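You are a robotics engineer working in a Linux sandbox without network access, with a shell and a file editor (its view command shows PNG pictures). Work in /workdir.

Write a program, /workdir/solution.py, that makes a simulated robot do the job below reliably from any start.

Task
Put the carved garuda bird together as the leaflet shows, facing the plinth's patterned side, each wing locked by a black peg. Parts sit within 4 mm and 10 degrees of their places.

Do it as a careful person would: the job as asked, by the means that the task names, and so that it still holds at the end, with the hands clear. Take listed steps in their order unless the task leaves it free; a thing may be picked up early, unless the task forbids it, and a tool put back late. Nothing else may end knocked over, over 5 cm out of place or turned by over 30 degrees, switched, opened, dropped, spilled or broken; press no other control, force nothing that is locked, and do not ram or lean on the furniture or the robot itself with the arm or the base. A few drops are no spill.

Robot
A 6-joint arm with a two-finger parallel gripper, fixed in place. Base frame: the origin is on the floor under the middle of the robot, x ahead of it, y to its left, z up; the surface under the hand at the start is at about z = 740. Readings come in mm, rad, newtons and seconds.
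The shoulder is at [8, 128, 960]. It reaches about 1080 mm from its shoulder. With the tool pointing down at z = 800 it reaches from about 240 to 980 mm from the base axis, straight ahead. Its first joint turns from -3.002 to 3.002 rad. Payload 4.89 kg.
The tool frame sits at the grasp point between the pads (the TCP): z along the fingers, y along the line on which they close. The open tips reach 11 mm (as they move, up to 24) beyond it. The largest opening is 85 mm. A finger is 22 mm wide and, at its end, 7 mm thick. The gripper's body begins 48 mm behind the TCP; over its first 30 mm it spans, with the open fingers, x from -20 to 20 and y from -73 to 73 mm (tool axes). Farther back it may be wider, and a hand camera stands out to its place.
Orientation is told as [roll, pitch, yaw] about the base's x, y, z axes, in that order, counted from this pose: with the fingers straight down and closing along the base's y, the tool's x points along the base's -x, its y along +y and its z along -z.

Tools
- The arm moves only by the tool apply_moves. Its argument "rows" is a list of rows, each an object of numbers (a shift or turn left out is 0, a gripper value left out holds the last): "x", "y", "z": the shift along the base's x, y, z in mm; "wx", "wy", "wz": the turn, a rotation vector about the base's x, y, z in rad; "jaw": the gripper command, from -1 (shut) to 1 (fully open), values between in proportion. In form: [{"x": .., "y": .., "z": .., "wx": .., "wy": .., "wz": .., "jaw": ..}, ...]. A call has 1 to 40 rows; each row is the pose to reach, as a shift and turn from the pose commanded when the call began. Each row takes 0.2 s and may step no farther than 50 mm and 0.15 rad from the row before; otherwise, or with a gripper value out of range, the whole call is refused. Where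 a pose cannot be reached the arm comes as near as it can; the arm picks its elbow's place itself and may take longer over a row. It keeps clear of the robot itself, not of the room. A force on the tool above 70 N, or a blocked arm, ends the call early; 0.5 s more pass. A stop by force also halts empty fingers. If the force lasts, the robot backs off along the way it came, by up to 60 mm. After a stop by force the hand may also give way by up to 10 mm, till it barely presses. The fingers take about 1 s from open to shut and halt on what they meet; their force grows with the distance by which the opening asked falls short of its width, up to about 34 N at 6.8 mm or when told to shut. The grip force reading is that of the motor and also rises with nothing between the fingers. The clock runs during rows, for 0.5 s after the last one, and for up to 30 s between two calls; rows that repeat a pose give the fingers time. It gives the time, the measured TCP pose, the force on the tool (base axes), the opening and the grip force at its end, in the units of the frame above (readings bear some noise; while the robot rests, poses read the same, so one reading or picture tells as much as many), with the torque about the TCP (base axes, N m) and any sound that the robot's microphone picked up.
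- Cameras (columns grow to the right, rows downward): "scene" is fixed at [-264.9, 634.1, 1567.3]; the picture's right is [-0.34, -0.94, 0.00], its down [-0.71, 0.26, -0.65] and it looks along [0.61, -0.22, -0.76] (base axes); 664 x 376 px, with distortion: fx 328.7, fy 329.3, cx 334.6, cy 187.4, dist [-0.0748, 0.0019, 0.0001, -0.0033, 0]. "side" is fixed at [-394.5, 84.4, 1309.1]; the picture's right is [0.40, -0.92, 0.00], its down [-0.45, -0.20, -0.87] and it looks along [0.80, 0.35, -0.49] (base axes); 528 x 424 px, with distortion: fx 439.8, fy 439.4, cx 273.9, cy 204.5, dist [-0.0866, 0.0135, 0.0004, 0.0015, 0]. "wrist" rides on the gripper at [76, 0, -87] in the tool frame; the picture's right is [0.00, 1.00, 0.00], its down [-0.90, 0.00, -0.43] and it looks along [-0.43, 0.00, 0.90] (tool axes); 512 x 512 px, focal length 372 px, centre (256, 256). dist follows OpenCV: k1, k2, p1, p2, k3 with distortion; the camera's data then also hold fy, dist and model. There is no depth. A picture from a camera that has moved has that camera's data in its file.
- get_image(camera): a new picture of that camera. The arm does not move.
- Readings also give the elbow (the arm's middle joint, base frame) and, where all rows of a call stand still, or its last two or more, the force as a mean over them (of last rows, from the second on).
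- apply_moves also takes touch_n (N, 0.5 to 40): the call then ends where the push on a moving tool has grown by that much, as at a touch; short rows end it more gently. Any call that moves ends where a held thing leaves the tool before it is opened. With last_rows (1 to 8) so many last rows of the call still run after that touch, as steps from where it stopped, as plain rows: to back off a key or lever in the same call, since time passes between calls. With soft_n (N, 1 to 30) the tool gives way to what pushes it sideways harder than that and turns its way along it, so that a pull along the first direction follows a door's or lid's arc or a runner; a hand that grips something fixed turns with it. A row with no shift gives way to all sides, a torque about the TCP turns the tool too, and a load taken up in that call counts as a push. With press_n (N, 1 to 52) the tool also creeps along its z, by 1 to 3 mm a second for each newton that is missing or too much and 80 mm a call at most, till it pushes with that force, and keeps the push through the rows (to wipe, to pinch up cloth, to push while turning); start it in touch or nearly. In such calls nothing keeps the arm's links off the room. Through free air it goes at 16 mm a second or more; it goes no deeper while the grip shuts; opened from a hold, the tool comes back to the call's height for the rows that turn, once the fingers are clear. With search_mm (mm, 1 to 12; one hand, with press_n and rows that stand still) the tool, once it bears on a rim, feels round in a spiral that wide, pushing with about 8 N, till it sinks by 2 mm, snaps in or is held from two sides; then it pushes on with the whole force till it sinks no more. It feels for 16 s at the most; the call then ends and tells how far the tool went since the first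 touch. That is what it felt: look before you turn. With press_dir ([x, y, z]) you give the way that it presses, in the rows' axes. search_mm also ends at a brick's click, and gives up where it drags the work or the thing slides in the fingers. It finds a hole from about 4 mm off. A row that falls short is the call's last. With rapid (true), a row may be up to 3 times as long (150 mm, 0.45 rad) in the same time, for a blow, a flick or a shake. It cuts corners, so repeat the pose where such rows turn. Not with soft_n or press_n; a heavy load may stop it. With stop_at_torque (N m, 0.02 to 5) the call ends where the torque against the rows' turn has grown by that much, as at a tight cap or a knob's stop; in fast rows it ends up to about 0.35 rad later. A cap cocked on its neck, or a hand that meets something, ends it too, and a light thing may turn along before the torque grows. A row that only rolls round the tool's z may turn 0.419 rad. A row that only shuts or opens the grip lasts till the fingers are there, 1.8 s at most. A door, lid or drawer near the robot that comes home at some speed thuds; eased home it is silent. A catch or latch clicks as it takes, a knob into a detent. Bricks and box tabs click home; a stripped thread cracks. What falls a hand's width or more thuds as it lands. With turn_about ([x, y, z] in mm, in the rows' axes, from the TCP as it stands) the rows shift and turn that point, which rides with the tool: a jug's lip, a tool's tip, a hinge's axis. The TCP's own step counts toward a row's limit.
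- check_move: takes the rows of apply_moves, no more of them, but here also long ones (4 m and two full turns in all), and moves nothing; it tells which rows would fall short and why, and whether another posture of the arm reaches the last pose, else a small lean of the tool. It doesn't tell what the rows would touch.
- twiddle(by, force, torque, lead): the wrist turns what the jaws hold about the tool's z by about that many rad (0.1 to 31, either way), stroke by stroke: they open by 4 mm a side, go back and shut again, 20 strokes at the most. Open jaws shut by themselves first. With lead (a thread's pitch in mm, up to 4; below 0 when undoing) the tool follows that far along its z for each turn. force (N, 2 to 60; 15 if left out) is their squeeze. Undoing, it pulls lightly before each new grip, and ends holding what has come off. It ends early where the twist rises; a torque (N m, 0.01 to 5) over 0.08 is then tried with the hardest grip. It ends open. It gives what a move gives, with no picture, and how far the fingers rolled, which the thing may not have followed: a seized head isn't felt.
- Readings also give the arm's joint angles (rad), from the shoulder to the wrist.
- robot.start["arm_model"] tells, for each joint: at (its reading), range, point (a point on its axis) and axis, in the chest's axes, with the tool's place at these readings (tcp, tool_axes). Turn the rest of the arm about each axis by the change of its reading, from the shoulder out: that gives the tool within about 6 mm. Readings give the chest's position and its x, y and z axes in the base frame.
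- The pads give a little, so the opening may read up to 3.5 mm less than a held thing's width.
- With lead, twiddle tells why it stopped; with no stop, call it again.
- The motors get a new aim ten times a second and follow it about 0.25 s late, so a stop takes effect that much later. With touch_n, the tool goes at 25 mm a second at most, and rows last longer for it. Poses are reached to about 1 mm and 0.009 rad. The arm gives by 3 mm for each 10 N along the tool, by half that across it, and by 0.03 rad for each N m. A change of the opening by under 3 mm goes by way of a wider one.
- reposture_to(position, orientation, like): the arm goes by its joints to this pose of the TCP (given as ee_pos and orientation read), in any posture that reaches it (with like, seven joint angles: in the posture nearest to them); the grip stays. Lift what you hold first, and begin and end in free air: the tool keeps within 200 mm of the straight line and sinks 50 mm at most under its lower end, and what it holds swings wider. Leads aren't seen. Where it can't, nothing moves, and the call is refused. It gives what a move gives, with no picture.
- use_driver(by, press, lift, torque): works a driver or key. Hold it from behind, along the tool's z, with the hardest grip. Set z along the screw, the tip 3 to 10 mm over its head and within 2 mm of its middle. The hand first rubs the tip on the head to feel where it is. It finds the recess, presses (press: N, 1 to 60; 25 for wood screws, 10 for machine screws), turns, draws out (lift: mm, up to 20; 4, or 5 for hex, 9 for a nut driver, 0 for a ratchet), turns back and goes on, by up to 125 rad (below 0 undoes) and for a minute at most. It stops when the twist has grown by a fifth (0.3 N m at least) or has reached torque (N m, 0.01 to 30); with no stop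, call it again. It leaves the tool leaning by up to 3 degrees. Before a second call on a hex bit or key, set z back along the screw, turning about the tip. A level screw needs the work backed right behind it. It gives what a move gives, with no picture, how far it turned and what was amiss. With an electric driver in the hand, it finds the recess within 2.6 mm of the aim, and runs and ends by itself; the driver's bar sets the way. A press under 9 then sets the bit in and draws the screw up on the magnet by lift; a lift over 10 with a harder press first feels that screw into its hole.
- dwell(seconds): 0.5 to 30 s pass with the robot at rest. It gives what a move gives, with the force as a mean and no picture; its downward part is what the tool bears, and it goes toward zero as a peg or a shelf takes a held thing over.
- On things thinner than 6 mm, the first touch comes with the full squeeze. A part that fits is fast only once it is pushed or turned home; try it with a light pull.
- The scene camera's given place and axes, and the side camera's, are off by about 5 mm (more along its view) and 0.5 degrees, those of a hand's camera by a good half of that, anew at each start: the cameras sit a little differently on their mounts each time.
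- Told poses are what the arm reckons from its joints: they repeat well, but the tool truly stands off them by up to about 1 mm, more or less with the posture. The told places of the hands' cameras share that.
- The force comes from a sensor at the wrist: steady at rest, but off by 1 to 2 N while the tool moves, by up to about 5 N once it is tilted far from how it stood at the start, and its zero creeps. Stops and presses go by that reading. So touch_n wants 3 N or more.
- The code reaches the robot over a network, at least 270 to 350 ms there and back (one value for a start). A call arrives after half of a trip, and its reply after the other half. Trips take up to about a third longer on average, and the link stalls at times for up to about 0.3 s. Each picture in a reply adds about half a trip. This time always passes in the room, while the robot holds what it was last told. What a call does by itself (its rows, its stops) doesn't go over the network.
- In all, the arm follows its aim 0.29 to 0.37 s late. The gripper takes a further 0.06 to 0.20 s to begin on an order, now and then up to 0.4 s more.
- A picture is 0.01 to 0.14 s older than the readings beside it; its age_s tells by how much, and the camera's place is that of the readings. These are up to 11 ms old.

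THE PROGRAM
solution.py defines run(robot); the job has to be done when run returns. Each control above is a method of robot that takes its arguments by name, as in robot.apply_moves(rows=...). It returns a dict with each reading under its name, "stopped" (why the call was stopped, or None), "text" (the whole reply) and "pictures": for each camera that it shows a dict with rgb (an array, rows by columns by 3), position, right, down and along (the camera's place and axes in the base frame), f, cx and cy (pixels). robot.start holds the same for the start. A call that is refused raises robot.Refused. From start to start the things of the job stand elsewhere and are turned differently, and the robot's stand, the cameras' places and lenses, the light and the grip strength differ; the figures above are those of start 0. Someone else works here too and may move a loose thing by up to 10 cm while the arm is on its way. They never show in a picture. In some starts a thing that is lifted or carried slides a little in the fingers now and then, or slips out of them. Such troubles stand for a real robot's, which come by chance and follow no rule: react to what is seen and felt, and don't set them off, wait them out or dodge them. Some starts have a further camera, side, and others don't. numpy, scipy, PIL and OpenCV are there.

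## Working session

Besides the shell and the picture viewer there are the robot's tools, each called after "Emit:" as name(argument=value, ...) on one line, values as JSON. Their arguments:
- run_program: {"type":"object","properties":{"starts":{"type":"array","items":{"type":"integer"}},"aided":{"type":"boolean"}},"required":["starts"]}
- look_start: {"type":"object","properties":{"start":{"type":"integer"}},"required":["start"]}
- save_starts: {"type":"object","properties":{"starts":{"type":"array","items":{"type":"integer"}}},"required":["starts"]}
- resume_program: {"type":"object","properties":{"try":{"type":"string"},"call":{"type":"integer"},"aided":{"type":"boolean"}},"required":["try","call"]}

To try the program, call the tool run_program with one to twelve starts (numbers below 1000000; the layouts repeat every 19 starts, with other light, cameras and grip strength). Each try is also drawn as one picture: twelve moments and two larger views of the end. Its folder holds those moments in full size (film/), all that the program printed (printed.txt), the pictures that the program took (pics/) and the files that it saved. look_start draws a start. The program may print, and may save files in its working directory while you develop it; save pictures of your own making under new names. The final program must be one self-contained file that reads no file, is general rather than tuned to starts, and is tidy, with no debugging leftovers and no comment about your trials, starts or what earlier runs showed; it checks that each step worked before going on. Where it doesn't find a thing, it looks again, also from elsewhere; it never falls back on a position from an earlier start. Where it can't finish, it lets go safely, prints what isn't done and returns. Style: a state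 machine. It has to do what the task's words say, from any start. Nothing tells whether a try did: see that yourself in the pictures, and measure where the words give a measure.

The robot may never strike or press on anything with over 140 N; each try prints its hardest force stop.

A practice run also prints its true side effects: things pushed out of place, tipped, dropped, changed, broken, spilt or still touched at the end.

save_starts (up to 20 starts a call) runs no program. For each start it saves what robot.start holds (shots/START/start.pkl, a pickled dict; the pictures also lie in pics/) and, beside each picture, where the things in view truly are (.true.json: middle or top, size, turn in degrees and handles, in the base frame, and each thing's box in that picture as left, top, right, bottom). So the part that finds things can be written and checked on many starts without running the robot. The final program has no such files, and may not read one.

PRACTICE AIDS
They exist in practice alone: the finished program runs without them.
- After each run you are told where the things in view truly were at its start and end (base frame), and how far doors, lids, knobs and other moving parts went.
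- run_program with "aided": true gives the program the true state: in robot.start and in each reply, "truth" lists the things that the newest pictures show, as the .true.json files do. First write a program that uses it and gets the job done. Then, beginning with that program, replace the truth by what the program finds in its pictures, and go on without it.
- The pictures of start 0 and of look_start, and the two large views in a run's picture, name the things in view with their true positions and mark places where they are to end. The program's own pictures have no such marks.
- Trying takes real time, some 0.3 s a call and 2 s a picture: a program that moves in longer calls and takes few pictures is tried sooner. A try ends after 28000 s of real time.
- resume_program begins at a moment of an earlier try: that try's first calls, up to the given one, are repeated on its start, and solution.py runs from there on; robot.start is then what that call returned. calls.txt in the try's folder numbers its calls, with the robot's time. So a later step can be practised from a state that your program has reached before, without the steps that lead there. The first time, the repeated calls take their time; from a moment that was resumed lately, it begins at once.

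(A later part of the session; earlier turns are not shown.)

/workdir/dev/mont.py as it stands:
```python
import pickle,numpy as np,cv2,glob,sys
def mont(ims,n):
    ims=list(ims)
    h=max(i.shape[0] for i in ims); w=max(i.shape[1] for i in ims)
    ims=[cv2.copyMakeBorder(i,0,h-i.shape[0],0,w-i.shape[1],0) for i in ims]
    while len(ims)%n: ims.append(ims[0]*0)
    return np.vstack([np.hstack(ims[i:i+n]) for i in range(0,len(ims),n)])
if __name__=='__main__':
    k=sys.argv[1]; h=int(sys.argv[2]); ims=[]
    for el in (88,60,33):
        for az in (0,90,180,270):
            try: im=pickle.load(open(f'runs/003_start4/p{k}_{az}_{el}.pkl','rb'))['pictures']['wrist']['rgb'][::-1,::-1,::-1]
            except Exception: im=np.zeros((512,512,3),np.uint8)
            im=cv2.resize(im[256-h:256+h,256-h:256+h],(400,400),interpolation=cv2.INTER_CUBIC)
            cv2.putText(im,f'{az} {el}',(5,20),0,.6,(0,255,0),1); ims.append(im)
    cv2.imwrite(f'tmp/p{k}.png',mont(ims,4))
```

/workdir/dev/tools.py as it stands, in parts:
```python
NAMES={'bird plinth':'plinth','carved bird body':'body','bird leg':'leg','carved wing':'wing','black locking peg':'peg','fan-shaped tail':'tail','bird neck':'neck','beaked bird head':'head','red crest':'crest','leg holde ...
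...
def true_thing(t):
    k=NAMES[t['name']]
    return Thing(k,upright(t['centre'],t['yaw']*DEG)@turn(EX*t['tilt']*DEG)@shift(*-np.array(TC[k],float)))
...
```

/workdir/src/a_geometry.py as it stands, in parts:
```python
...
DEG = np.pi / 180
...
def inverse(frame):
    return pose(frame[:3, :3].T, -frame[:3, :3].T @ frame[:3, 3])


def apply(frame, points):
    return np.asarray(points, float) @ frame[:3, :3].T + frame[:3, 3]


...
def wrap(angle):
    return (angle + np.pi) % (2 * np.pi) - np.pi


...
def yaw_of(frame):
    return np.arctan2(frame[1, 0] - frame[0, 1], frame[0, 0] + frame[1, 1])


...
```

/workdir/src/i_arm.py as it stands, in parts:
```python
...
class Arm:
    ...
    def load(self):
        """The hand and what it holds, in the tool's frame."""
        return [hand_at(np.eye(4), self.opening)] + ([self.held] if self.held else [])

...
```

```bash
cd /workdir && cat src/l*.py dev/trace.py; ps aux | grep python | head
```

```text
# ----------------------------------------------------------------------------
# The job, as a state machine. Each state's method returns the next state.
# ----------------------------------------------------------------------------

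State = enum.Enum('State', 'SURVEY CHOOSE SEARCH LOCATE APPROACH SHOVE PICK CARRY INSERT '
                           'PRESS SET_DOWN RELEASE CHECK RECOVER FINISH GIVE_UP DONE')
HOVER = 6.0
LEAST_MATCH = 0.2
MOST_SETBACKS = 16

# Where to aim in turn: aside and up for a wing, which binds if low but not if a little high;
# for the other parts, steps along and across the camera's line of sight, and twists.
WING_NUDGES = ((0, 1), (0, 3), (0, -1), (1, 1.5), (-1, 1.5), (0, 5), (0, -3))
NUDGES = ((0, 0, 0), (0, 0, 0), (1.3, 0, 0), (-1.3, 0, 0), (0, 0, 7), (0, 0, -7),
          (2.8, 0, 0), (-2.8, 0, 0), (0, 1.3, 0), (0, -1.3, 0))


class Job:
    def __init__(self, robot):
        self.arm, self.scene = Arm(robot), Scene()
        self.lookout = Lookout(self.arm, self.scene)
        self.part, self.places, self.plan, self.offset = None, [], None, None
        self.fewest_undone, self.setbacks = len(PLACES), 0

    def step(self, state):
        if self.setbacks >= MOST_SETBACKS:
            state = State.GIVE_UP
        try:
            return getattr(self, state.name.lower())()
        except Mishap as mishap:
            print(f'{state.name}: {mishap}')
            self.setbacks += 1
            return State.RECOVER

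    def undone(self):
        return [place for place in PLACES.values() if not self.scene.is_home(place)]

    def survey(self):
        """Find everything on the table, and measure the camera against the plinth."""
        scene, lookout = self.scene, self.lookout
        views = lookout.survey()
        scene.loose.clear()
        scene.discover(['plinth'], views)
        if not scene.bird:
            raise Mishap('the plinth is not to be seen')
        lookout.calibrate(views)
        scene.discover(FURNITURE + PARTS, views)
        plinth = scene.bird['plinth']
        close = lookout.views_of(plinth.centre, 250, (45, 85, 45, 65, 45), scene.things(plinth), apart=65)
        if lookout.calibrate(close, views) < GOOD_LIKENESS:
            scene.bird.clear()
            raise Mishap('the plinth is not where it was')
        lookout.review(views + close)
        scene.discover(FURNITURE + PARTS, views + close)
        return State.CHOOSE

    def choose(self):
        """Take up the first step of the leaflet that is not done."""
        scene, undone = self.scene, self.undone()
        if len(undone) < self.fewest_undone:
            self.fewest_undone, self.setbacks = len(undone), 0
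        if not undone:
            return State.FINISH
        self.plan, self.places = None, [place for place in undone if place.kind == undone[0].kind]
        for place in self.places:
            if place.name in scene.bird:
                self.setbacks += 1
                # A peg that stays far out stands on its wing's tenon.
                if place.kind == 'peg' and scene.gap(place) > 14 and self.setbacks % 2:
                    place = PLACES[place.name.replace('peg', 'wing')]
                self.part, self.places = scene.bird[place.name], [place]
                return State.APPROACH
        parts = [thing for thing in scene.loose if thing.kind == undone[0].kind]
        if scene.lost or not parts:
            return State.SEARCH
        self.part = max(parts, key=lambda part: tilt_of(part.pose))
        return State.LOCATE

    def search(self):
        """Look where things were lost; failing that, everywhere, and behind the large things."""
        scene, kind = self.scene, self.places[0].kind
        if scene.lost and self.setbacks % 4 < 3:
            thing = scene.lost.pop()
            if thing.kind in scene.missing(FURNITURE + PARTS):
                self.lookout.search_near(thing.centre, (70, 50, 50))
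            return State.CHOOSE
        scene.lost.clear()
        scene.discover(FURNITURE + PARTS, self.lookout.survey())
        for thing in scene.things():
            if thing.kind in FURNITURE and kind in scene.missing(PARTS):
                self.lookout.search_near(thing.centre, (35, 35, 35, 35))
        if not any(thing.kind == kind for thing in scene.loose):
            self.setbacks += 3
            raise Mishap(f'no {kind} is to be seen')
        return State.CHOOSE

    def locate(self):
        self.lookout.locate(self.part)
        return State.APPROACH

    def plans(self):
        """Plans for the part, straight to its place or by way of the table, the safest first."""
        scene, part = self.scene, self.part
        space = scene.space(part)
        goals = {place: same_poses(part.kind, scene.goal(place)) for place in self.places}
        if part not in scene.loose:
            goals = {place: [nearest_same(part.kind, goals[place][0], part.pose)] for place in goals}
        detours = []
        for lean in (62 * DEG, 96 * DEG):
            yield from fitting_plans(part, goals, space, lean)[:12]
            if part in scene.loose:
                detours = detours or resting_plans(part, space, scene.free_spots(part))
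            yield from (plan for plan in detours if fitting_plans(part.at(plan.goal), goals, space, lean, 1))
        yield from detours[self.setbacks % 4::2]

    def approach(self):
        """Choose a grasp, and bring the open hand up to it."""
        part = self.part
        for plan in self.plans():
            grasp = plan.grasp
            tool = grasp.on(part)
            load = [hand_at(np.eye(4), grasp.width), part.at(inverse(grasp.frame))]
            onward = self.scene.space(part).ways(shift(z=grasp.lift) @ tool,
                                                 plan.halt() @ grasp.frame, load, 30)
            if any(onward) and self.arm.travel(tool @ shift(z=-APPROACH), self.scene.space(), grasp.opening):
                self.plan = plan
                return State.PICK
        if part not in self.scene.loose:
            raise Mishap(f'the {part.kind} is out of reach')
        return State.SHOVE

    def shove(self):
        """Push a part that cannot be gripped where it lies toward more room."""
        arm, scene, part = self.arm, self.scene, self.part
        for start, end in itertools.islice(shoves(part, scene.space(part), scene.handiness), 40):
            if arm.travel(start @ shift(z=-APPROACH), scene.space(), 2):
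                if arm.feel(start, 4, 6):
                    arm.feel(end, 3, 5)
                arm.feel(arm.aim @ shift(z=-APPROACH), 5, 10)
                part.pose = shift(*(end - start)[:3, 3] * 0.7) @ part.pose
                self.setbacks += 1
                return State.LOCATE
        raise Mishap(f'the {part.kind} is out of reach')

    def pick(self):
        """Make sure that the part is still there, grip it, and see how it sits in the fingers."""
        arm, scene, part, grasp = self.arm, self.scene, self.part, self.plan.grasp
        fitted, merit = best_fit([nudged(part, 0.7, 1)], scene.backdrops([arm.look()], part))
        if merit < SEATED_LIKENESS:
            raise Mishap(f'the {part.kind} has been moved')
        part.pose = fitted.pose
        tool = grasp.on(part)
        if not arm.feel(tool, 4, 6):
            if length((arm.tool - tool)[:3, 3]) > 3:
                raise Mishap(f'something is in the way to the {part.kind}')
            arm.go(shift(z=0.5) @ arm.aim)
        arm.grip(0)
        if abs(arm.opening - grasp.width) > 4:
            arm.grip(grasp.opening)
            raise Mishap(f'the fingers missed the {part.kind}')
        scene.remove(part)
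        part.pose = tool @ inverse(grasp.frame)
        self.lookout.note_held(part, grasp)
        self.offset = self.offsets()[0]
        return State.PRESS if self.plan.place and self.is_entered() else State.CARRY

    def tool_at(self, gap):
        """The tool's pose with which the held part is so far short of its place."""
        return self.plan.place.drawn_out(self.plan.goal, gap) @ self.offset @ inverse(self.arm.held.pose)

    def misfit(self):
        return self.plan.place.misfit(self.arm.tool @ self.arm.held.pose, self.plan.goal)

    def is_entered(self):
        gap, beside, angle = self.misfit()
        taper = 8 if self.part.kind == 'wing' else 5
        return -8 < gap < self.plan.place.depth - taper and beside < 7 and angle < 14 * DEG

    def carry(self):
        """Lift the part, and bring it before its place or over its spot on the table."""
        arm, plan = self.arm, self.plan
        arm.go(shift(z=plan.grasp.lift) @ arm.aim, 6)
        if not arm.travel(plan.halt() @ inverse(arm.held.pose), self.scene.space()):
            raise Mishap(f'there is no way to carry the {self.part.kind}')
        return State.INSERT if plan.place else State.SET_DOWN

    def sight(self, touching=False):
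        """Look at the held part and the bird, and put the goal right."""
        arm, plan = self.arm, self.plan
        view = arm.look(touching)
        if arm.held.track(self.scene.backdrops([view])[0]) < LEAST_MATCH and not touching:
            raise Mishap(f'the {self.part.kind} has slid too far in the fingers')
        sways = np.outer((3, 6, 9), plan.goal[:3, :3] @ plan.place.way)
        merits = self.lookout.track_bird([view], [arm.held.at(view.tool @ arm.held.pose)],
                                         sways if touching and self.part.kind == 'wing' else ())
        if max(merits['plinth'], merits[plan.place.parent]) < SEATED_LIKENESS:
            raise Mishap('the bird is not where it was')
        plan.goal = nearest_same(self.part.kind, self.scene.goal(plan.place), plan.goal)

    def offsets(self):
        """The aims to try, in the goal's frame."""
        if self.part.kind == 'wing':
            return [shift(0, aside, up) for aside, up in WING_NUDGES]
        along = -unit((inverse(self.plan.goal) @ self.arm.aim @ CAMERA_MOUNT)[:3, 3] * (1, 1, 0))
        return [upright(ahead * along + aside * np.cross(EZ, along), twist * DEG)
                for ahead, aside, twist in NUDGES if not twist or self.part.kind in TWISTING]

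    def insert(self):
        """Line the part up by sight and push it in gently; if it meets the rim, aim anew."""
        arm, place = self.arm, self.plan.place
        # A wing goes half way at first: if it binds, the bird sways but the plinth stays put.
        end = place.depth / 2 if place.kind == 'wing' else self.plan.short - 2
        self.sight()
        hover = self.tool_at(place.depth + HOVER)
        for self.offset in self.offsets():
            arm.feel(hover, 4, 10)
            self.sight()
            hover, mouth = (self.tool_at(place.depth + out) for out in (HOVER, 3))
            arm.follow(line(arm.aim, mouth, 5) + line(mouth, self.tool_at(end), 2), touch=5)
            self.sight(touching=True)
            if self.is_entered():
                return State.PRESS
        raise Mishap(f'the {place.name} does not go in')

    def press(self):
        """Push a part that has entered its place the rest of the way."""
        arm, plan = self.arm, self.plan
        if self.part.kind == 'wing':
            level = self.tool_at(self.misfit()[0])
            arm.follow(line(arm.aim, level, 2) + line(level, self.tool_at(-3), 2), touch=8)
            self.sight(touching=True)
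            return State.RELEASE
        way = plan.goal[:3, :3] @ plan.place.way
        for force in (6, 9, 12):
            gap = self.misfit()[0] - plan.short
            if gap > force / 6 and self.is_entered():
                ahead = gap + force / 3 - (arm.aim - arm.tool)[:3, 3] @ way
                arm.feel(shift(*way * ahead) @ arm.aim, 1.5, force)
                self.sight(touching=True)
        return State.RELEASE

    def set_down(self):
        """Lower the part till it stands."""
        arm, plan = self.arm, self.plan
        arm.held.track(self.scene.backdrops([arm.look()])[0])
        tool = plan.goal @ inverse(arm.held.pose)
        if arm.feel(shift(z=16) @ tool, 3, 6):
            arm.feel(shift(z=-4) @ tool, 1.2, 3)
        return State.RELEASE

    def release(self):
        """Open the fingers and draw them back."""
        arm, plan = self.arm, self.plan
        part, arm.held = arm.held.at(arm.tool @ arm.held.pose), None
        if plan.place:
            self.scene.add(plan.place, part)
        else:
            self.scene.loose.append(part)
            self.setbacks += 1
        arm.grip(plan.opening)
        arm.go(arm.aim @ shift(z=-APPROACH), 6)
        self.part = part
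        return State.CHECK if plan.place else State.LOCATE

    def check(self):
        """See whether the part sits in its place."""
        place, plinth = self.plan.place, self.scene.bird['plinth']
        target = apply(inverse(plinth.pose), self.scene.ideal(place.name)[:3, 3]) + (place.depth + 8) * EZ
        self.lookout.check_bird(np.minimum(target, 160), place.name)
        return State.CHOOSE

    def recover(self):
        """Get clear after a mishap; a part that is still held goes back to where it was."""
        arm, scene, plan = self.arm, self.scene, self.plan
        if arm.held and arm.opening > 2:
            if plan.place and self.is_entered():
                return State.RELEASE
            spot = self.part.centre if plan.place else scene.free_spots(self.part)[self.setbacks % 3]
            goal = shift(*(spot - self.part.centre)[:2]) @ self.part.pose
            if plan.place and self.misfit()[1] < 10:
                arm.go(self.tool_at(plan.place.depth + STAND_OFF), 6)
            self.plan = Plan(plan.grasp, goal, plan.grasp.opening)
            return State.CARRY
        dropped, arm.held = arm.held, None
        if dropped:
            scene.lost.append(dropped.at(arm.tool @ dropped.pose))
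        back = arm.aim @ shift(z=-30)
        if scene.table and scene.space().reaches(back, 5.0):
            arm.feel(back, 5, 15)
        if not scene.bird:
            return State.SURVEY
        if plan and plan.place and length((arm.tool - plan.goal)[:2, 3]) < 200:
            if plan.place.name not in scene.bird:
                scene.add(plan.place, self.part.at(plan.place.drawn_out(plan.goal, 5)))
            return State.CHECK
        return State.CHOOSE

    def finish(self):
        """Check every part once more, and take the hand away."""
        self.lookout.check_bird((0, 0, 140))
        if self.undone():
            self.setbacks += 1
            return State.CHOOSE
        self.arm.travel(shift(z=80) @ self.arm.aim, self.scene.space())
        print('The bird is put together.')
        return State.DONE

    def give_up(self):
        """Lay down what is held, get clear, and say what is left."""
        arm, scene = self.arm, self.scene
        try:
            if arm.held and arm.opening > 2:
                spot = scene.free_spots(self.part)[0]
                arm.travel(shift(*(spot - arm.aim[:3, 3])[:2]) @ arm.aim, scene.space())
                arm.feel(shift(z=TABLE_Z - arm.aim[2, 3]) @ arm.aim, 3, 5)
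            arm.held = None
            arm.grip(min(WIDE_OPEN, arm.opening + 20))
            arm.feel(shift(z=80) @ arm.aim, 5, 15)
        except Mishap as mishap:
            print(f'GIVE_UP: {mishap}')
        print('Not done:', ', '.join(place.name for place in self.undone()) or 'the last check')
        return State.DONE


def run(robot):
    job, state = Job(robot), State.SURVEY
    while state is not State.DONE:
        state = job.step(state)


# ---- development trace ----
import sys, time, pickle, os, io, traceback, resource
np.set_printoptions(precision=2, suppress=True, linewidth=200)
cv2.setNumThreads(1)
exec(open('/workdir/dev/tools.py').read())
class Tap:
    def __init__(s, robot): s.r = robot; s.start = robot.start; s.Refused = robot.Refused; s.n = 0; s.truth = robot.start.get('truth'); s.clock = 0; s.pics = 0
    def __getattr__(s, name):
        def call(**kw):
            t = time.time()
            try: o = getattr(s.r, name)(**kw)
            except s.Refused as e:
                s.n += 1; print(f'    #{s.n} {name} REFUSED {e}'); raise
            s.n += 1; s.truth = o.get('truth') or s.truth; s.clock = o.get('clock', s.clock)
            if name == 'apply_moves':
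                r = kw['rows'][-1]
                print(f"    #{s.n} move {len(kw['rows'])} {np.round([r[k] for k in 'xyz'],1)} j{r.get('jaw',9):.1f} t{kw.get('touch_n')} -> {o['ee_pos']} F{o['force']} w{o['width']} {o['stopped'] or ''}", *[f'{k}:{v}' for k, v in o.items() if k not in s.start and 'joints allow' not in k and k != 'mean force'])
            elif name == 'get_image':
                s.pic = o['pictures'][kw['camera']]
            elif name == 'check_move':
                if 'would fall short' in o: 
                    import re; r = kw['rows'][int(re.search(r'row (\d+)', o['text'])[1]) - 1]; A = JOB.arm.aim
                    T = pose(turn([r['wx'], r['wy'], r['wz']])[:3, :3] @ A[:3, :3], A[:3, 3] + [r[k] for k in 'xyz'])
                    print(f'    #{s.n} check q', np.round(joints_for(T), 3).tolist(), o['text'][:200])
            else: print(f'    #{s.n} {name}', o['text'][:200].replace('\n', ' '))
            return o
        return call
def truth_near(kind, p):
    c = [t for t in (TAP.truth or []) if NAMES.get(t['name']) == kind]
    return min(c, key=lambda t: length(np.array(t['centre']) - p)) if c else None
def vs(thing):
    c = apply(thing.pose, TC[thing.kind]); t = truth_near(thing.kind, c)
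    return show(thing) + (f" | err {np.round(c - t['centre'], 1)} tyaw {t['yaw']:.0f} ttilt {t['tilt']}" if t else '')
def wrap_fn(owner, name, after):
    f = owner[name] if isinstance(owner, dict) else getattr(owner, name)
    def g(*a, **k):
        t = time.process_time(); o = f(*a, **k); after(o, time.process_time() - t, *a, **k); return o
    if isinstance(owner, dict): owner[name] = g
    else: setattr(owner, name, g)
def on_look(v, dt, arm, *a, **k):
    v.n = TAP.n; os.makedirs('v', exist_ok=True)
    p = dict(TAP.pic); p['rgb'] = cv2.imencode('.png', p['rgb'], [cv2.IMWRITE_PNG_COMPRESSION, 1])[1]
    dump(dict(pic=p, opening=arm.opening, mount=arm.mount, cast=np.median(arm.casts, axis=0), truth=TAP.truth, job=JOB), f'v/{TAP.n:04d}.pkl')
    print(f'    #{TAP.n} look eye {np.round(v.eye)}')
def on_like(o, dt, thing, B):
    if sys._getframe(2).f_code.co_name in ('<lambda>', 'best_fit'): return
    print(f'      like {o:.2f} [{sys._getframe(2).f_code.co_name}] {vs(thing)}')
def on_best(o, dt, G, *a, **k):
    print(f'      best {o[1]:.2f} [{sys._getframe(2).f_code.co_name} {len(G)}] {vs(o[0])}')
wrap_fn(globals(), 'best_fit', on_best)
def on_sight(o, dt, job, *a, **k):
    o = job.misfit(); pl = job.plan.place; H = job.arm.tool @ job.arm.held.pose; G = nearest_same(pl.kind, job.plan.goal, H)
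    g0 = job.arm.held.first; h = job.arm.held.pose
    print(f'  sight {dt:.1f}s out {o[0] - pl.depth:.1f} gap {o[0]:.1f} tipoff {apply(inverse(G) @ H, pl.tip) - pl.tip} ang {o[2] / DEG:.1f} inhand {apply(h, job.plan.grasp.point) - apply(g0, job.plan.grasp.point)} {turn_between(g0, h) / DEG}')
    for n in {'plinth', pl.parent}: print('      ', vs(job.scene.bird[n]))
def on_plans(o, dt, part, *a, **k):
    print(f'  plans {len(o)} {dt:.1f}s')
    for p in o[:1]:
        g = p.grasp; print(f'     {p.place and p.place.name} w{g.width} open {g.opening}/{p.opening} lift {g.lift} cost {g.cost:.1f} short {p.short} tcp {g.frame[:3, 3]} z {g.frame[:3, 2]} y {g.frame[:3, 1]} lean {np.arccos(-(part.pose @ g.frame)[2, 2] * .99999) / DEG:.0f}/{np.arccos(-(p.goal @ g.frame)[2, 2] * .99999) / DEG:.0f}')
def on_seated(o, dt, lk, place, *a, **k):
    o, mer = o
    if o: m = lk.scene.misfit(place, o); print(f'  SEATED {place.name} like {mer:.2f} gap {m[0]:.2f} beside {m[1]:.2f} ang {m[2] / DEG:.1f} {vs(o)}')
wrap_fn(Arm, 'look', on_look); wrap_fn(globals(), 'likeness', on_like); wrap_fn(Job, 'sight', on_sight)
wrap_fn(Lookout, 'find_seated', on_seated)
wrap_fn(HeldPart, '__init__', lambda o, dt, h, *a: setattr(h, 'first', h.pose))
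wrap_fn(HeldPart, 'track', lambda o, dt, h, b: print(f'      held {o:.2f} {dt:.1f}s {vs(h.at(b.view.tool @ h.pose))}'))
for _n in ('fitting_plans', 'resting_plans'):
    if _n in globals(): wrap_fn(globals(), _n, on_plans)
def run(robot):
    global TAP, JOB
    out = sys.stdout; sys.stdout = open('log.txt', 'w', buffering=1)
    TAP = Tap(robot); JOB = job = Job(TAP); state = State.SURVEY; t0 = time.time()
    if RESUME:
        d = undump(RESUME, TAP); JOB = job = d['job']; state = State[d['state']]; TAP.n = d['n']
    try:
        while state is not State.DONE:
            os.makedirs('s', exist_ok=True); dump(dict(job=job, state=state.name, n=TAP.n), f's/{TAP.n:04d}_{state.name}.pkl')
            print(f'== {state.name} {job.part and job.part.kind} #{TAP.n} clock {TAP.clock} cpu {time.process_time():.0f} real {time.time() - t0:.0f}')
            if eval(STOP): break
            last, state = state, job.step(state)
            if last.name in ('SURVEY', 'SEARCH', 'CALIBRATE', 'FINISH'):
                D = inverse(CAMERA_MOUNT) @ job.arm.mount; print('  mount', D[:3, 3], turn_between(np.eye(4), D) / DEG, 'missing', job.scene.missing(FURNITURE + PARTS))
                for t in job.scene.things(): print('   HAVE', vs(t))
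    except Exception:
        traceback.print_exc(file=sys.stdout); print(traceback.format_exc().splitlines()[-1], file=out)
    msg = f'END {state.name} undone {[p.name for p in job.undone()]} clock {TAP.clock} cpu {time.process_time():.0f} real {time.time() - t0:.0f} MB {resource.getrusage(0).ru_maxrss // 1024}'
    print(msg); print(msg, file=out); sys.stdout = out
agent     5475  0.0  0.0   7696  3244 ?        S    18:07   0:00 timeout 900 python3 dev/t11.py 12 body
agent     5716  0.0  0.0   1368   300 ?        R    18:13   0:00 grep python
```

```bash
cd /workdir && cat dev/t11.py dev/t14.py dev/load.py dev/sub.py; cat tmp/a.py; cat tmp/o2.txt
```

```text
exec(open('/workdir/dev/load.py').read())
def true_scene(s,upto):
    sc=Scene(); seen={}
    for f in glob.glob(f'/workdir/shots/{s}/pics/*.true.json'):
        for t in json.load(open(f))['things']: seen[(t['name'],tuple(t['centre']))]=t
    th=[true_thing(t) for t in seen.values()]
    c=np.vstack([ring(t.shape.radius*.7+70,z,*t.centre[:2],count=8) for t in th for z in (720,740)]); sc.table=Thing('table',np.eye(4),Shape([Solid(c,BLUE)]))
    sc.bird['plinth']=[t for t in th if t.kind=='plinth'][0]; sc.loose=[t for t in th if t.kind!='plinth']
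    src=None
    for n,p in PLACES.items():
        c=[t for t in sc.loose if t.kind==p.kind]
        if c: sc.loose.remove(c[0])
        if n==upto: src=c[0] if c else None; break
        sc.bird[n]=Thing(p.kind,sc.seat(p))
    return sc,src
exec(open('/workdir/dev/t18.py').read().split('\n',1)[1].split("if __name__")[0]); FAIL=[]
HOME=shift(400,350,1090)@DOWN
class FakeArm:
    held=None; aim=HOME
    def travel(s,end,space,opening=None):
        ok=any(space.ways(s.aim,end,[hand_at(np.eye(4),85),hand_at(np.eye(4),opening)],45))
        if ok: s.aim=end
        return ok
    def feel(s,end,*a): s.aim=end; return True
def mkjob(sc,part,place):
    j=Job.__new__(Job); j.arm=FakeArm(); j.scene=sc; j.part=part; j.places=[place]; j.setbacks=0; return j
if __name__=='__main__':
  rng=np.random.default_rng(1)
  for name in sys.argv[2:]:
    place=PLACES[name]; kind=place.kind; R=rests(kind); print(name,[np.round(r[2,:3],1).tolist() for r in R]); res=collections.defaultdict(str); tmax=0
    for i in range(int(sys.argv[1])):
        s=rng.choice([0,1,2,3,4,5,6,7,8,9,11,12,13,15,16,17,18]); sc,src=true_scene(s,name)
        if src is None: continue
        r=i%len(R); sp=sc.space()
        for _ in range(200):
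            a=rng.random(); p=src.centre*a+sc.bird['plinth'].centre*(1-a)+rng.normal(size=3)*45; p[2]=740
            for b in sp.boards:
                if b.kind!='leaflet' and b.distance(p[None]+EZ*6)<-5: p[2]=740+b.shape.solids[0].high[2]
            part=Thing(kind,upright(p,rng.random()*7)@R[r])
            if sp.clearance(part.at(shift(z=1)@part.pose))>.5 and sc.table.distance(part.centre[None]*(1,1,0)+730*EZ)<-5: break
        sc.loose.append(part); j=mkjob(sc,part,place); t=time.time(); c=''
        for step in range(6):
            j.setbacks=step; j.plan=None; j.arm.aim=HOME
            try:
                st=j.approach()
                if st is State.SHOVE:
                    p0=part.pose; j.shove(); part.pose=shift(*(part.pose-p0)[:3,3]*.3)@part.pose; c+='s'
                elif j.plan.place: c+='D' if -(j.plan.goal@j.plan.grasp.frame)[2,2]>.45 else 'H'; c+='b'*int(blindness(j.plan.grasp,place)>4); break
                else: c+='r'; part.pose=j.plan.goal
            except Mishap: c+='X'; FAIL.append(topview(j,266,200)); break
        tmax=max(tmax,time.time()-t); res[r]+=c+' '
    print('   ',dict(res),f'{tmax:.1f}s',flush=True)
  if FAIL: cv2.imwrite(f'/workdir/tmp/f_{sys.argv[2].split()[-1]}.png',mont(FAIL[:18],6))
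exec(open('/workdir/dev/load.py').read())
import re
cv2.setNumThreads(1)
_s=search
def search(kind,B,*a):
    t=_s(kind,B,*a)
    if t: n=showing(B,t.centre); t.merit=likeness(t,n); t.g=gain_of(t,n)/(len(n)+.5)/t.shape.radius**2
    return t
for r in sys.argv[1:]:
    log=open(rundir(r)+'/log.txt').read(); n1=int(re.search(r'== CHOOSE \w+ #(\d+)',log)[1])
    ns=[n for n in vnums(r) if n<=n1]; V=[getv(r,n) for n in ns[:-5]]; j=gets(r,n1); M=j.arm.mount
    T={}
    for v in V:
        for t in v.truth or []: T[t['name'],tuple(np.round(np.array(t['centre'])/30))]=t
    sc=j.scene; sc.loose=[]; sc.bird={}; t0=time.process_time()
    sc.discover(['plinth'],V); m0=sc.bird['plinth'].merit; m=j.lookout.calibrate(V); sc.discover(FURNITURE+PARTS,V)
    D=inverse(M)@j.arm.mount; out=[]
    for t in sc.loose:
        c=apply(t.pose,TC[t.kind]); e=min([length(c-x['centre']) for x in T.values() if NAMES.get(x['name'])==t.kind],default=-1)
        out.append(f'{t.kind} {t.merit:.2f}/{t.g:.2f}'+(f' ERR{e:.0f}' if e>4 else ''))
    print(r,f'{m0:.2f}->{m:.2f} cpu {time.process_time()-t0:.0f}',D[:3,3],'missing',sc.missing(FURNITURE+PARTS),'; '.join(out),flush=True)
import glob,pickle,sys,json,time,os
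sys.path.insert(0,'/workdir/dev')
for f in sorted(glob.glob('/workdir/src/*.py')): exec(compile(open(f).read(),f,'exec'))
from mont import mont
np.set_printoptions(precision=2,suppress=True,linewidth=170)
exec(open('/workdir/dev/tools.py').read())
def sub(fn,a,b):
    import glob
    fn=glob.glob(f'/workdir/src/{fn}_*.py')[0] if len(fn)==1 else '/workdir/'+fn
    s=open(fn).read(); assert s.count(a)==1,(fn,a,s.count(a)); open(fn,'w').write(s.replace(a,b))
exec(open('/workdir/dev/load.py').read())
import re
r='021_start4'; ns=[n for n in vnums(r) if n<=47]; V=[getv(r,n) for n in ns[:-5]]; j=gets(r,47)
for v in V: v.pose=v.tool@j.arm.mount
print([show(t) for t in j.scene.loose if t.kind in('peg','leaflet')])
sc=j.scene; pegs=[t for t in sc.loose if t.kind=='peg']; sc.loose=[]; sc.discover(FURNITURE+PARTS,V)
print([show(t) for t in j.scene.loose if t.kind in('peg','leaflet')], sc.missing(PARTS))
B=sc.backdrops(V); P=sc.places(); print(likely_spots(SHAPES['peg'],B,np.vstack([P+z*EZ for z in (5,15,25,35,45)]),10))
cv2.imwrite('tmp/r.png',mont([overlay(v,[sc.table]+sc.things(),256,400) for v in V[:12]],4))
```

```bash
cd /workdir && pkill -f t11.py; cat dev/tools.py; python3 - <<'P'
import json,glob,numpy as np
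for s in range(19):
    seen={}
    for f in glob.glob(f'/workdir/shots/{s}/pics/*.true.json'):
        for t in json.load(open(f))['things']: seen[(t['name'],tuple(t['centre']))]=t
    T=list(seen.values())
    if s==0: print(sorted({t['name'] for t in T}))
P
```

```text
NAMES={'bird plinth':'plinth','carved bird body':'body','bird leg':'leg','carved wing':'wing','black locking peg':'peg','fan-shaped tail':'tail','bird neck':'neck','beaked bird head':'head','red crest':'crest','leg holder':'leg holder','wing holder':'wing holder','bird leaflet':'leaflet'}
TC={'plinth':(0,0,14),'body':(0,-1,28),'leg':(0,-5,40.5),'wing':(51.5,0,33),'peg':(0,0,23.5),'tail':(0,0,55),'neck':(0,0,28),'head':(0,-10,16),'crest':(0,0,22.5),'leg holder':(0,0,11),'wing holder':(0,0,13),'leaflet':(0,0,132.5)}
def true_thing(t):
    k=NAMES[t['name']]
    return Thing(k,upright(t['centre'],t['yaw']*DEG)@turn(EX*t['tilt']*DEG)@shift(*-np.array(TC[k],float)))
def show(t): return f"{t.kind} {np.round(apply(t.pose,TC[t.kind]),1)} yaw {yaw_of(t.pose)/DEG:.1f} tilt {tilt_of(t.pose)/DEG:.1f}"
def overlay(view,things,h=256,size=512,c=None,flip=True,hand=False):
    c=np.array([256,256]) if c is None else np.round(c).astype(int); z=size/2/h
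    im=cv2.getRectSubPix(view.rgb,(2*h,2*h),(c[0]-.5,c[1]-.5))
    im=np.clip(cv2.resize(im,(size,size),interpolation=cv2.INTER_CUBIC),0,255).astype(np.uint8)[:,:,::-1].copy()
    for t in things:
        o=Outline(t,Canvas(view,[o for o in things if o is not t]),max(1.,4/z))
        for p,same in zip((o.pixels-c+h+.5)*z-.5,o.inside==o.outside): cv2.circle(im,tuple(np.round(p*4).astype(int)),2,(255,0,255) if same else (0,255,0),-1,cv2.LINE_AA,2)
    return im[::-1,::-1].copy() if flip else im
def views4(pat,w=85):
    D=pickle.load(open('/workdir/tmp/delta4.pkl','rb')); V=[]
    for fn in sorted(glob.glob(pat)):
        d=pickle.load(open(fn,'rb')); v=View(d['pictures']['wrist'],d.get('last',{}).get('width',w),CAMERA_MOUNT@D,np.array([0,.03])); v.name=fn; v.truth=d.get('truth'); V.append(v)
    return V
TAB=Thing('table',np.eye(4),Shape([box(BLUE,(-400,1200),(100,900),(700,740))]))
def grid(c,r,s=5): 
    a=np.arange(-r,r+1,s); return np.stack(np.meshgrid(a,a),-1).reshape(-1,2)+np.array(c[:2],float)
import inspect
def pfit(fn,sets,prior=1.5,reaches=(5,3,3,2,2,2),others=(),verbose=True):
    """sets: [(views,pose)]"""
    sig=inspect.signature(fn).parameters; names=list(sig); p0=np.array([float(sig[n].default) for n in names]); n=len(p0)
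    nv=sum(len(s[0]) for s in sets); x=np.zeros(n+6*len(sets)+2*nv)
    spread=np.r_[np.full(n,prior),np.tile([9,9,9,.2,.2,.2],len(sets)),np.full(2*nv,.3)]
    BB=[[Canvas(v,[TAB,*(s[2] if len(s)>2 else others)]) for v in s[0]] for s in sets]
    for reach in reaches:
        S=fn(*(p0+x[:n])); E=np.vstack([p.ends for p in S.pieces]); EC=np.concatenate([[p.colour]*len(p.ends) for p in S.pieces]); dE=[]
        for k in range(n):
            S2=fn(*(p0+x[:n]+.02*np.eye(n)[k]))
            def near(p,q):
                d=q.vertices[np.linalg.norm(p.ends[:,:,None]-q.vertices,axis=3).argmin(2)]-p.ends
                return d*(np.linalg.norm(d,axis=2,keepdims=True)<.1)/.02
            dE.append(np.vstack([near(p,q) for p,q in zip(S.pieces,S2.pieces)]))
        dE=np.array(dE).reshape(n,len(E),2,3); R,O,W=[],[],[]; j=0; ths=[]
        for i,(s,B) in enumerate(zip(sets,BB)):
            g=Guess(Thing(fn.__name__,s[1],S),frame=shift(*s[1][:3,3])); c=x[n+6*i:][:6]; th=g.moved(c); ths.append(th)
            for b in B:
                o=Outline(th,b,2.); off,sure=o.measure(reach); r=o.rates(apply(g.frame,c[:3])); P=apply(inverse(th.pose),o.points)
                d=E[:,1]-E[:,0]; a=np.clip(((P[:,None]-E[:,0])*d).sum(2)/(d*d).sum(1),0,1); e=(np.linalg.norm(E[:,0]+a[...,None]*d-P[:,None],axis=2)+(EC!=o.inside[:,None])).argmin(1); a=a[np.arange(len(e)),e][:,None]
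                J=np.zeros((len(P),len(x))); J[:,:n]=np.einsum('knd,nd->nk',dE[:,e,0]*(1-a)+dE[:,e,1]*a,r[:,:3]@th.pose[:3,:3]); J[:,n+6*i:n+6*i+6]=r; q=n+6*len(sets)+2*j; J[:,q:q+2]=o.normals; j+=1
                R.append(J);O.append(off-o.normals@x[q:q+2]);W.append(sure)
        O=np.concatenate(O);W=np.concatenate(W); x+=robust_step(np.vstack(R),O,W*4,reach/3,x,spread)
    if verbose: print(fn.__name__,'res',np.median(abs(O[W>.5])).round(2),','.join(f'{k}={v:.2f}' for k,v in zip(names,p0+x[:n])),[show(t) for t in ths if t.kind in TC])
    return ths
import pickle
def _pid(o):
    if isinstance(o,type) and globals().get(o.__name__) is o and o.__name__ not in('Rotation',): return ('class',o.__name__)
    if isinstance(o,Shape):
        for k,s in SHAPES.items():
            if s is o: return ('shape',k)
    if isinstance(o,Place) and o.name in PLACES: return ('place',o.name)
    if type(o).__name__=='Tap': return ('robot',0)
    if isinstance(o,enum.Enum): return ('state',o.name)
    if isinstance(o,View): return ('view',0)
def dump(o,fn):
    class P(pickle.Pickler):
        def persistent_id(s,o): return _pid(o)
    with open(fn,'wb') as f: P(f).dump(o)
def undump(fn,robot=None):
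    class U(pickle.Unpickler):
        def persistent_load(s,p): return {'class':lambda n:globals()[n],'shape':SHAPES.get,'place':PLACES.get,'robot':lambda n:robot,'state':lambda n:State[n],'view':lambda n:None}[p[0]](p[1])
    return U(open(fn,'rb')).load()
def rundir(r):
    import glob
    return sorted(glob.glob(f'/workdir/runs/*{r}' if '_' in str(r) else f'/workdir/runs/{int(r):03d}_*'))[-1]
def getv(r,n,mount=None):
    d=undump(f'{rundir(r)}/v/{n:04d}.pkl'); p=d['pic']; p['rgb']=cv2.imdecode(p['rgb'],1)
    v=View(p,d['opening'],d['mount'] if mount is None else mount,d['cast']); v.job=d['job']; v.truth=d['truth']; v.n=n
    return v
def vnums(r):
    import os
    return sorted(int(f[:4]) for f in os.listdir(rundir(r)+'/v'))
def gets(r,n):
    import glob
    return undump([f for f in sorted(glob.glob(rundir(r)+'/s/*'),key=os.path.getmtime) if int(f.split('/')[-1][:4])>=n][0])['job']
['beaked bird head', 'bird leg', 'bird neck', 'bird plinth', 'black locking peg', 'carved bird body', 'carved wing', 'fan-shaped tail', 'red crest', 'wing holder']
```

```bash
cd /workdir && cat > tmp/b.py <<'P'
exec(open('/workdir/dev/load.py').read())
for s in range(19):
    seen={}
    for f in glob.glob(f'/workdir/shots/{s}/pics/*.true.json'):
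        for t in json.load(open(f))['things']: seen[(t['name'],tuple(t['centre']))]=t
    T=list(seen.values()); H=[true_thing(t) for t in T if t['name']=='leg holder']
    if not H: print(s,'noholder',[ (NAMES[t['name']],t['centre'][2],t['tilt']) for t in T if NAMES[t['name']] in('peg',)]); continue
    o=[]
    for t in T:
        k=NAMES[t['name']]
        if k in('leg','neck','peg','head','body'):
            p=apply(inverse(H[0].pose),t['centre']); 
            if abs(p[0])<125 and abs(p[1])<90: o.append(f"{k}{np.round(p).astype(int).tolist()} y{wrap(t['yaw']*DEG-yaw_of(H[0].pose))/DEG:.0f} t{t['tilt']:.0f}")
    print(s,'; '.join(o))
P
python3 tmp/b.py
```

```text
0 noholder [('peg', 745.0, 83), ('peg', 746.0, 90)]
1 noholder [('peg', 746.0, 90), ('peg', 746.0, 90)]
2 noholder [('peg', 746.0, 90), ('peg', 746.0, 90)]
3 
4 
5 noholder [('peg', 746.0, 90), ('peg', 746.0, 90)]
6 peg[-25, -42, 27] y0 t0
7 noholder [('peg', 746.0, 90), ('peg', 746.0, 90)]
8 peg[-26, -43, 27] y0 t0
9 
10 peg[-113, -58, 28] y95 t90
11 
12 
13 
14 
15 noholder [('peg', 746.0, 90), ('peg', 746.0, 90)]
16 noholder [('peg', 759.0, 39), ('peg', 746.0, 90)]
17 
18 
```

```bash
cd /workdir && for r in runs/021_start*; do echo $r; grep -E "SEATED" $r/log.txt | awk '{printf "%s %s|", $2, ($3=="like"?$4" "$6:$3" "$5" "$7)}' | cut -c1-1200; echo; done
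```

```text
runs/021_start2
left leg 0.82 0.44|right leg 0.80 0.21|body 0.90 -0.10|left wing 0.85 0.91|right wing 0.80 0.94|right peg 0.61 13.83|right peg 0.54 11.77|right wing 0.30 11.61|right peg 0.55 -1.08|right wing 0.04 6.11|right peg 0.17 17.41|right wing 0.81 0.84|

runs/021_start3
left leg 0.81 0.56|right leg 0.80 0.47|body 0.80 0.05|right wing 0.82 6.41|right wing 0.82 4.56|right wing 0.83 1.62|right wing 0.84 1.09|left wing 0.85 0.95|right peg 0.83 -0.11|left peg 0.79 0.48|tail 0.83 0.82|neck 0.86 0.34|head 0.85 0.56|crest 0.78 0.56|

runs/021_start4
left leg 0.82 0.80|right leg 0.79 1.06|body 0.84 0.40|left wing 0.83 1.28|right wing 0.84 1.13|left peg 0.00 0.00|right peg 0.00 -0.00|right peg 0.16 22.33|left peg 0.11 7.88|right peg 0.18 24.27|left peg 0.83 0.80|

runs/021_start5
left leg 0.84 0.32|right leg 0.83 0.41|body 0.62 -0.56|left wing 0.84 0.86|right wing 0.84 0.89|right peg 0.86 0.48|left peg 0.71 0.17|tail 0.83 0.26|neck 0.83 -0.10|head 0.73 0.39|crest 0.79 0.50|

runs/021_start6
left leg 0.84 0.46|right leg 0.87 0.63|body 0.90 -0.07|left wing 0.85 0.86|right wing 0.85 0.80|right peg 0.79 0.90|left peg 0.26 5.47|left peg 0.14 3.58|left peg 0.04 23.97|left peg 0.84 0.95|tail 0.84 0.58|neck 0.86 0.37|head 0.87 0.90|crest 0.79 0.58|

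runs/021_start7
left leg 0.87 1.01|right leg 0.86 0.68|body 0.84 0.19|left wing 0.07 25.57|right wing 0.00 -0.04|left wing 0.03 5.78|right wing 0.00 -0.00|left wing 0.85 1.14|
```

```bash
cd /workdir && grep -nE "^==|SEATED|^[A-Z_]+:|look eye" runs/021_start2/log.txt | awk -F: '{ $1=""; print }' | grep -B6 -A1 -E "SEATED right peg" | cut -c1-170 | head -50; cat dev/oz.py
```

```text
     #306 look eye [301. 564. 915.]
     #308 look eye [302. 563. 912.]
 == RELEASE peg #308 clock 582.8 cpu 75 real 482
 == CHECK peg #310 clock 587.9 cpu 75 real 485
     #313 look eye [358. 699. 995.]
     #316 look eye [ 518.  680. 1020.]
   SEATED right peg like 0.61 gap 13.83 beside 0.13 ang 4.0 peg [444.  550.8 878.8] yaw 8.0 tilt 4.0 | err [ 6.  -0.2 -1.2] tyaw 91 ttilt 34
 == CHOOSE peg #316 clock 596.7 cpu 77 real 492
--
     #326 look eye [ 377.  543. 1003.]
     #328 look eye [ 377.  543. 1001.]
 == RELEASE peg #328 clock 620.3 cpu 81 real 515
 == CHECK peg #330 clock 625.3 cpu 81 real 518
     #333 look eye [356. 404. 994.]
     #336 look eye [ 515.  420. 1019.]
   SEATED right peg like 0.54 gap 11.77 beside 0.14 ang 4.3 peg [444.5 549.4 876.8] yaw 8.2 tilt 4.3 | err [ 6.5 -0.6 -1.2] tyaw 92 ttilt 39
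 == CHOOSE peg #336 clock 633.5 cpu 82 real 525
--
     #348 look eye [379. 539. 997.]
 == RELEASE peg #348 clock 656.8 cpu 87 real 547
 == CHECK peg #351 clock 662.8 cpu 87 real 551
     #354 look eye [396. 387. 994.]
     #357 look eye [ 547.  443. 1020.]
   SEATED right wing like 0.30 gap 11.61 beside 1.43 ang 7.9 wing [383.1 537.5 888.9] yaw -165.3 tilt 4.0 | err [14.1 -2.5 23.9] tyaw -172 ttilt 21
   SEATED right peg like 0.55 gap -1.08 beside 0.07 ang 2.5 peg [444.5 549.9 863.9] yaw 7.8 tilt 2.5 | err [  9.5   0.9 -11.1] tyaw 93 ttilt 62
 == CHOOSE peg #357 clock 670.7 cpu 88 real 558
--
     #422 look eye [ 422.  455. 1144.]
     #425 look eye [ 636.  379. 1085.]
     #428 look eye [ 698.  601. 1086.]
     #431 look eye [590. 434. 996.]
     #434 look eye [ 430.  409. 1021.]
   SEATED right wing like 0.04 gap 6.11 beside 0.13 ang 2.3 wing [413.9 545.7 886.8] yaw -173.3 tilt 2.2 | err [56.9  7.7 90.8] tyaw -177 ttilt 50
   SEATED right peg like 0.17 gap 17.41 beside 0.03 ang 0.6 peg [471.3 554.  882.4] yaw 6.9 tilt 0.7 | err [190.3 -77.  136.4] tyaw -121 ttilt 90
 == CHOOSE wing #434 clock 808.9 cpu 103 real 661
exec(open('/workdir/dev/load.py').read())
# oz.py run size half name n1 n2 ... (belief AFTER the pictures, centred on bird part / loose kind)
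r=sys.argv[1]; size=int(sys.argv[2]); h=int(sys.argv[3]); name=sys.argv[4]; ims=[]; ns=[]
for a in sys.argv[5:]:
    if '-' in a: lo,hi=map(int,a.split('-')); ns+=[n for n in vnums(r) if lo<=n<=hi]
    else: ns.append(int(a))
j=gets(r,ns[-1]); th=[j.scene.table]+j.scene.things()
c=np.array(eval(name),float) if name[0] in '([' else (j.scene.bird.get(name) or j.part).centre
for n in ns:
    v=getv(r,n)
    for t in ([th] if h>0 else [[],th]):
        im=overlay(v,t,abs(h),size,v.project(c) if abs(h)<256 else None); cv2.putText(im,str(n),(5,20),0,.6,(0,0,255),2); ims.append(im)
cv2.imwrite('/workdir/tmp/r.png',mont(ims,min(len(ims),max(1,1600//size))))
```

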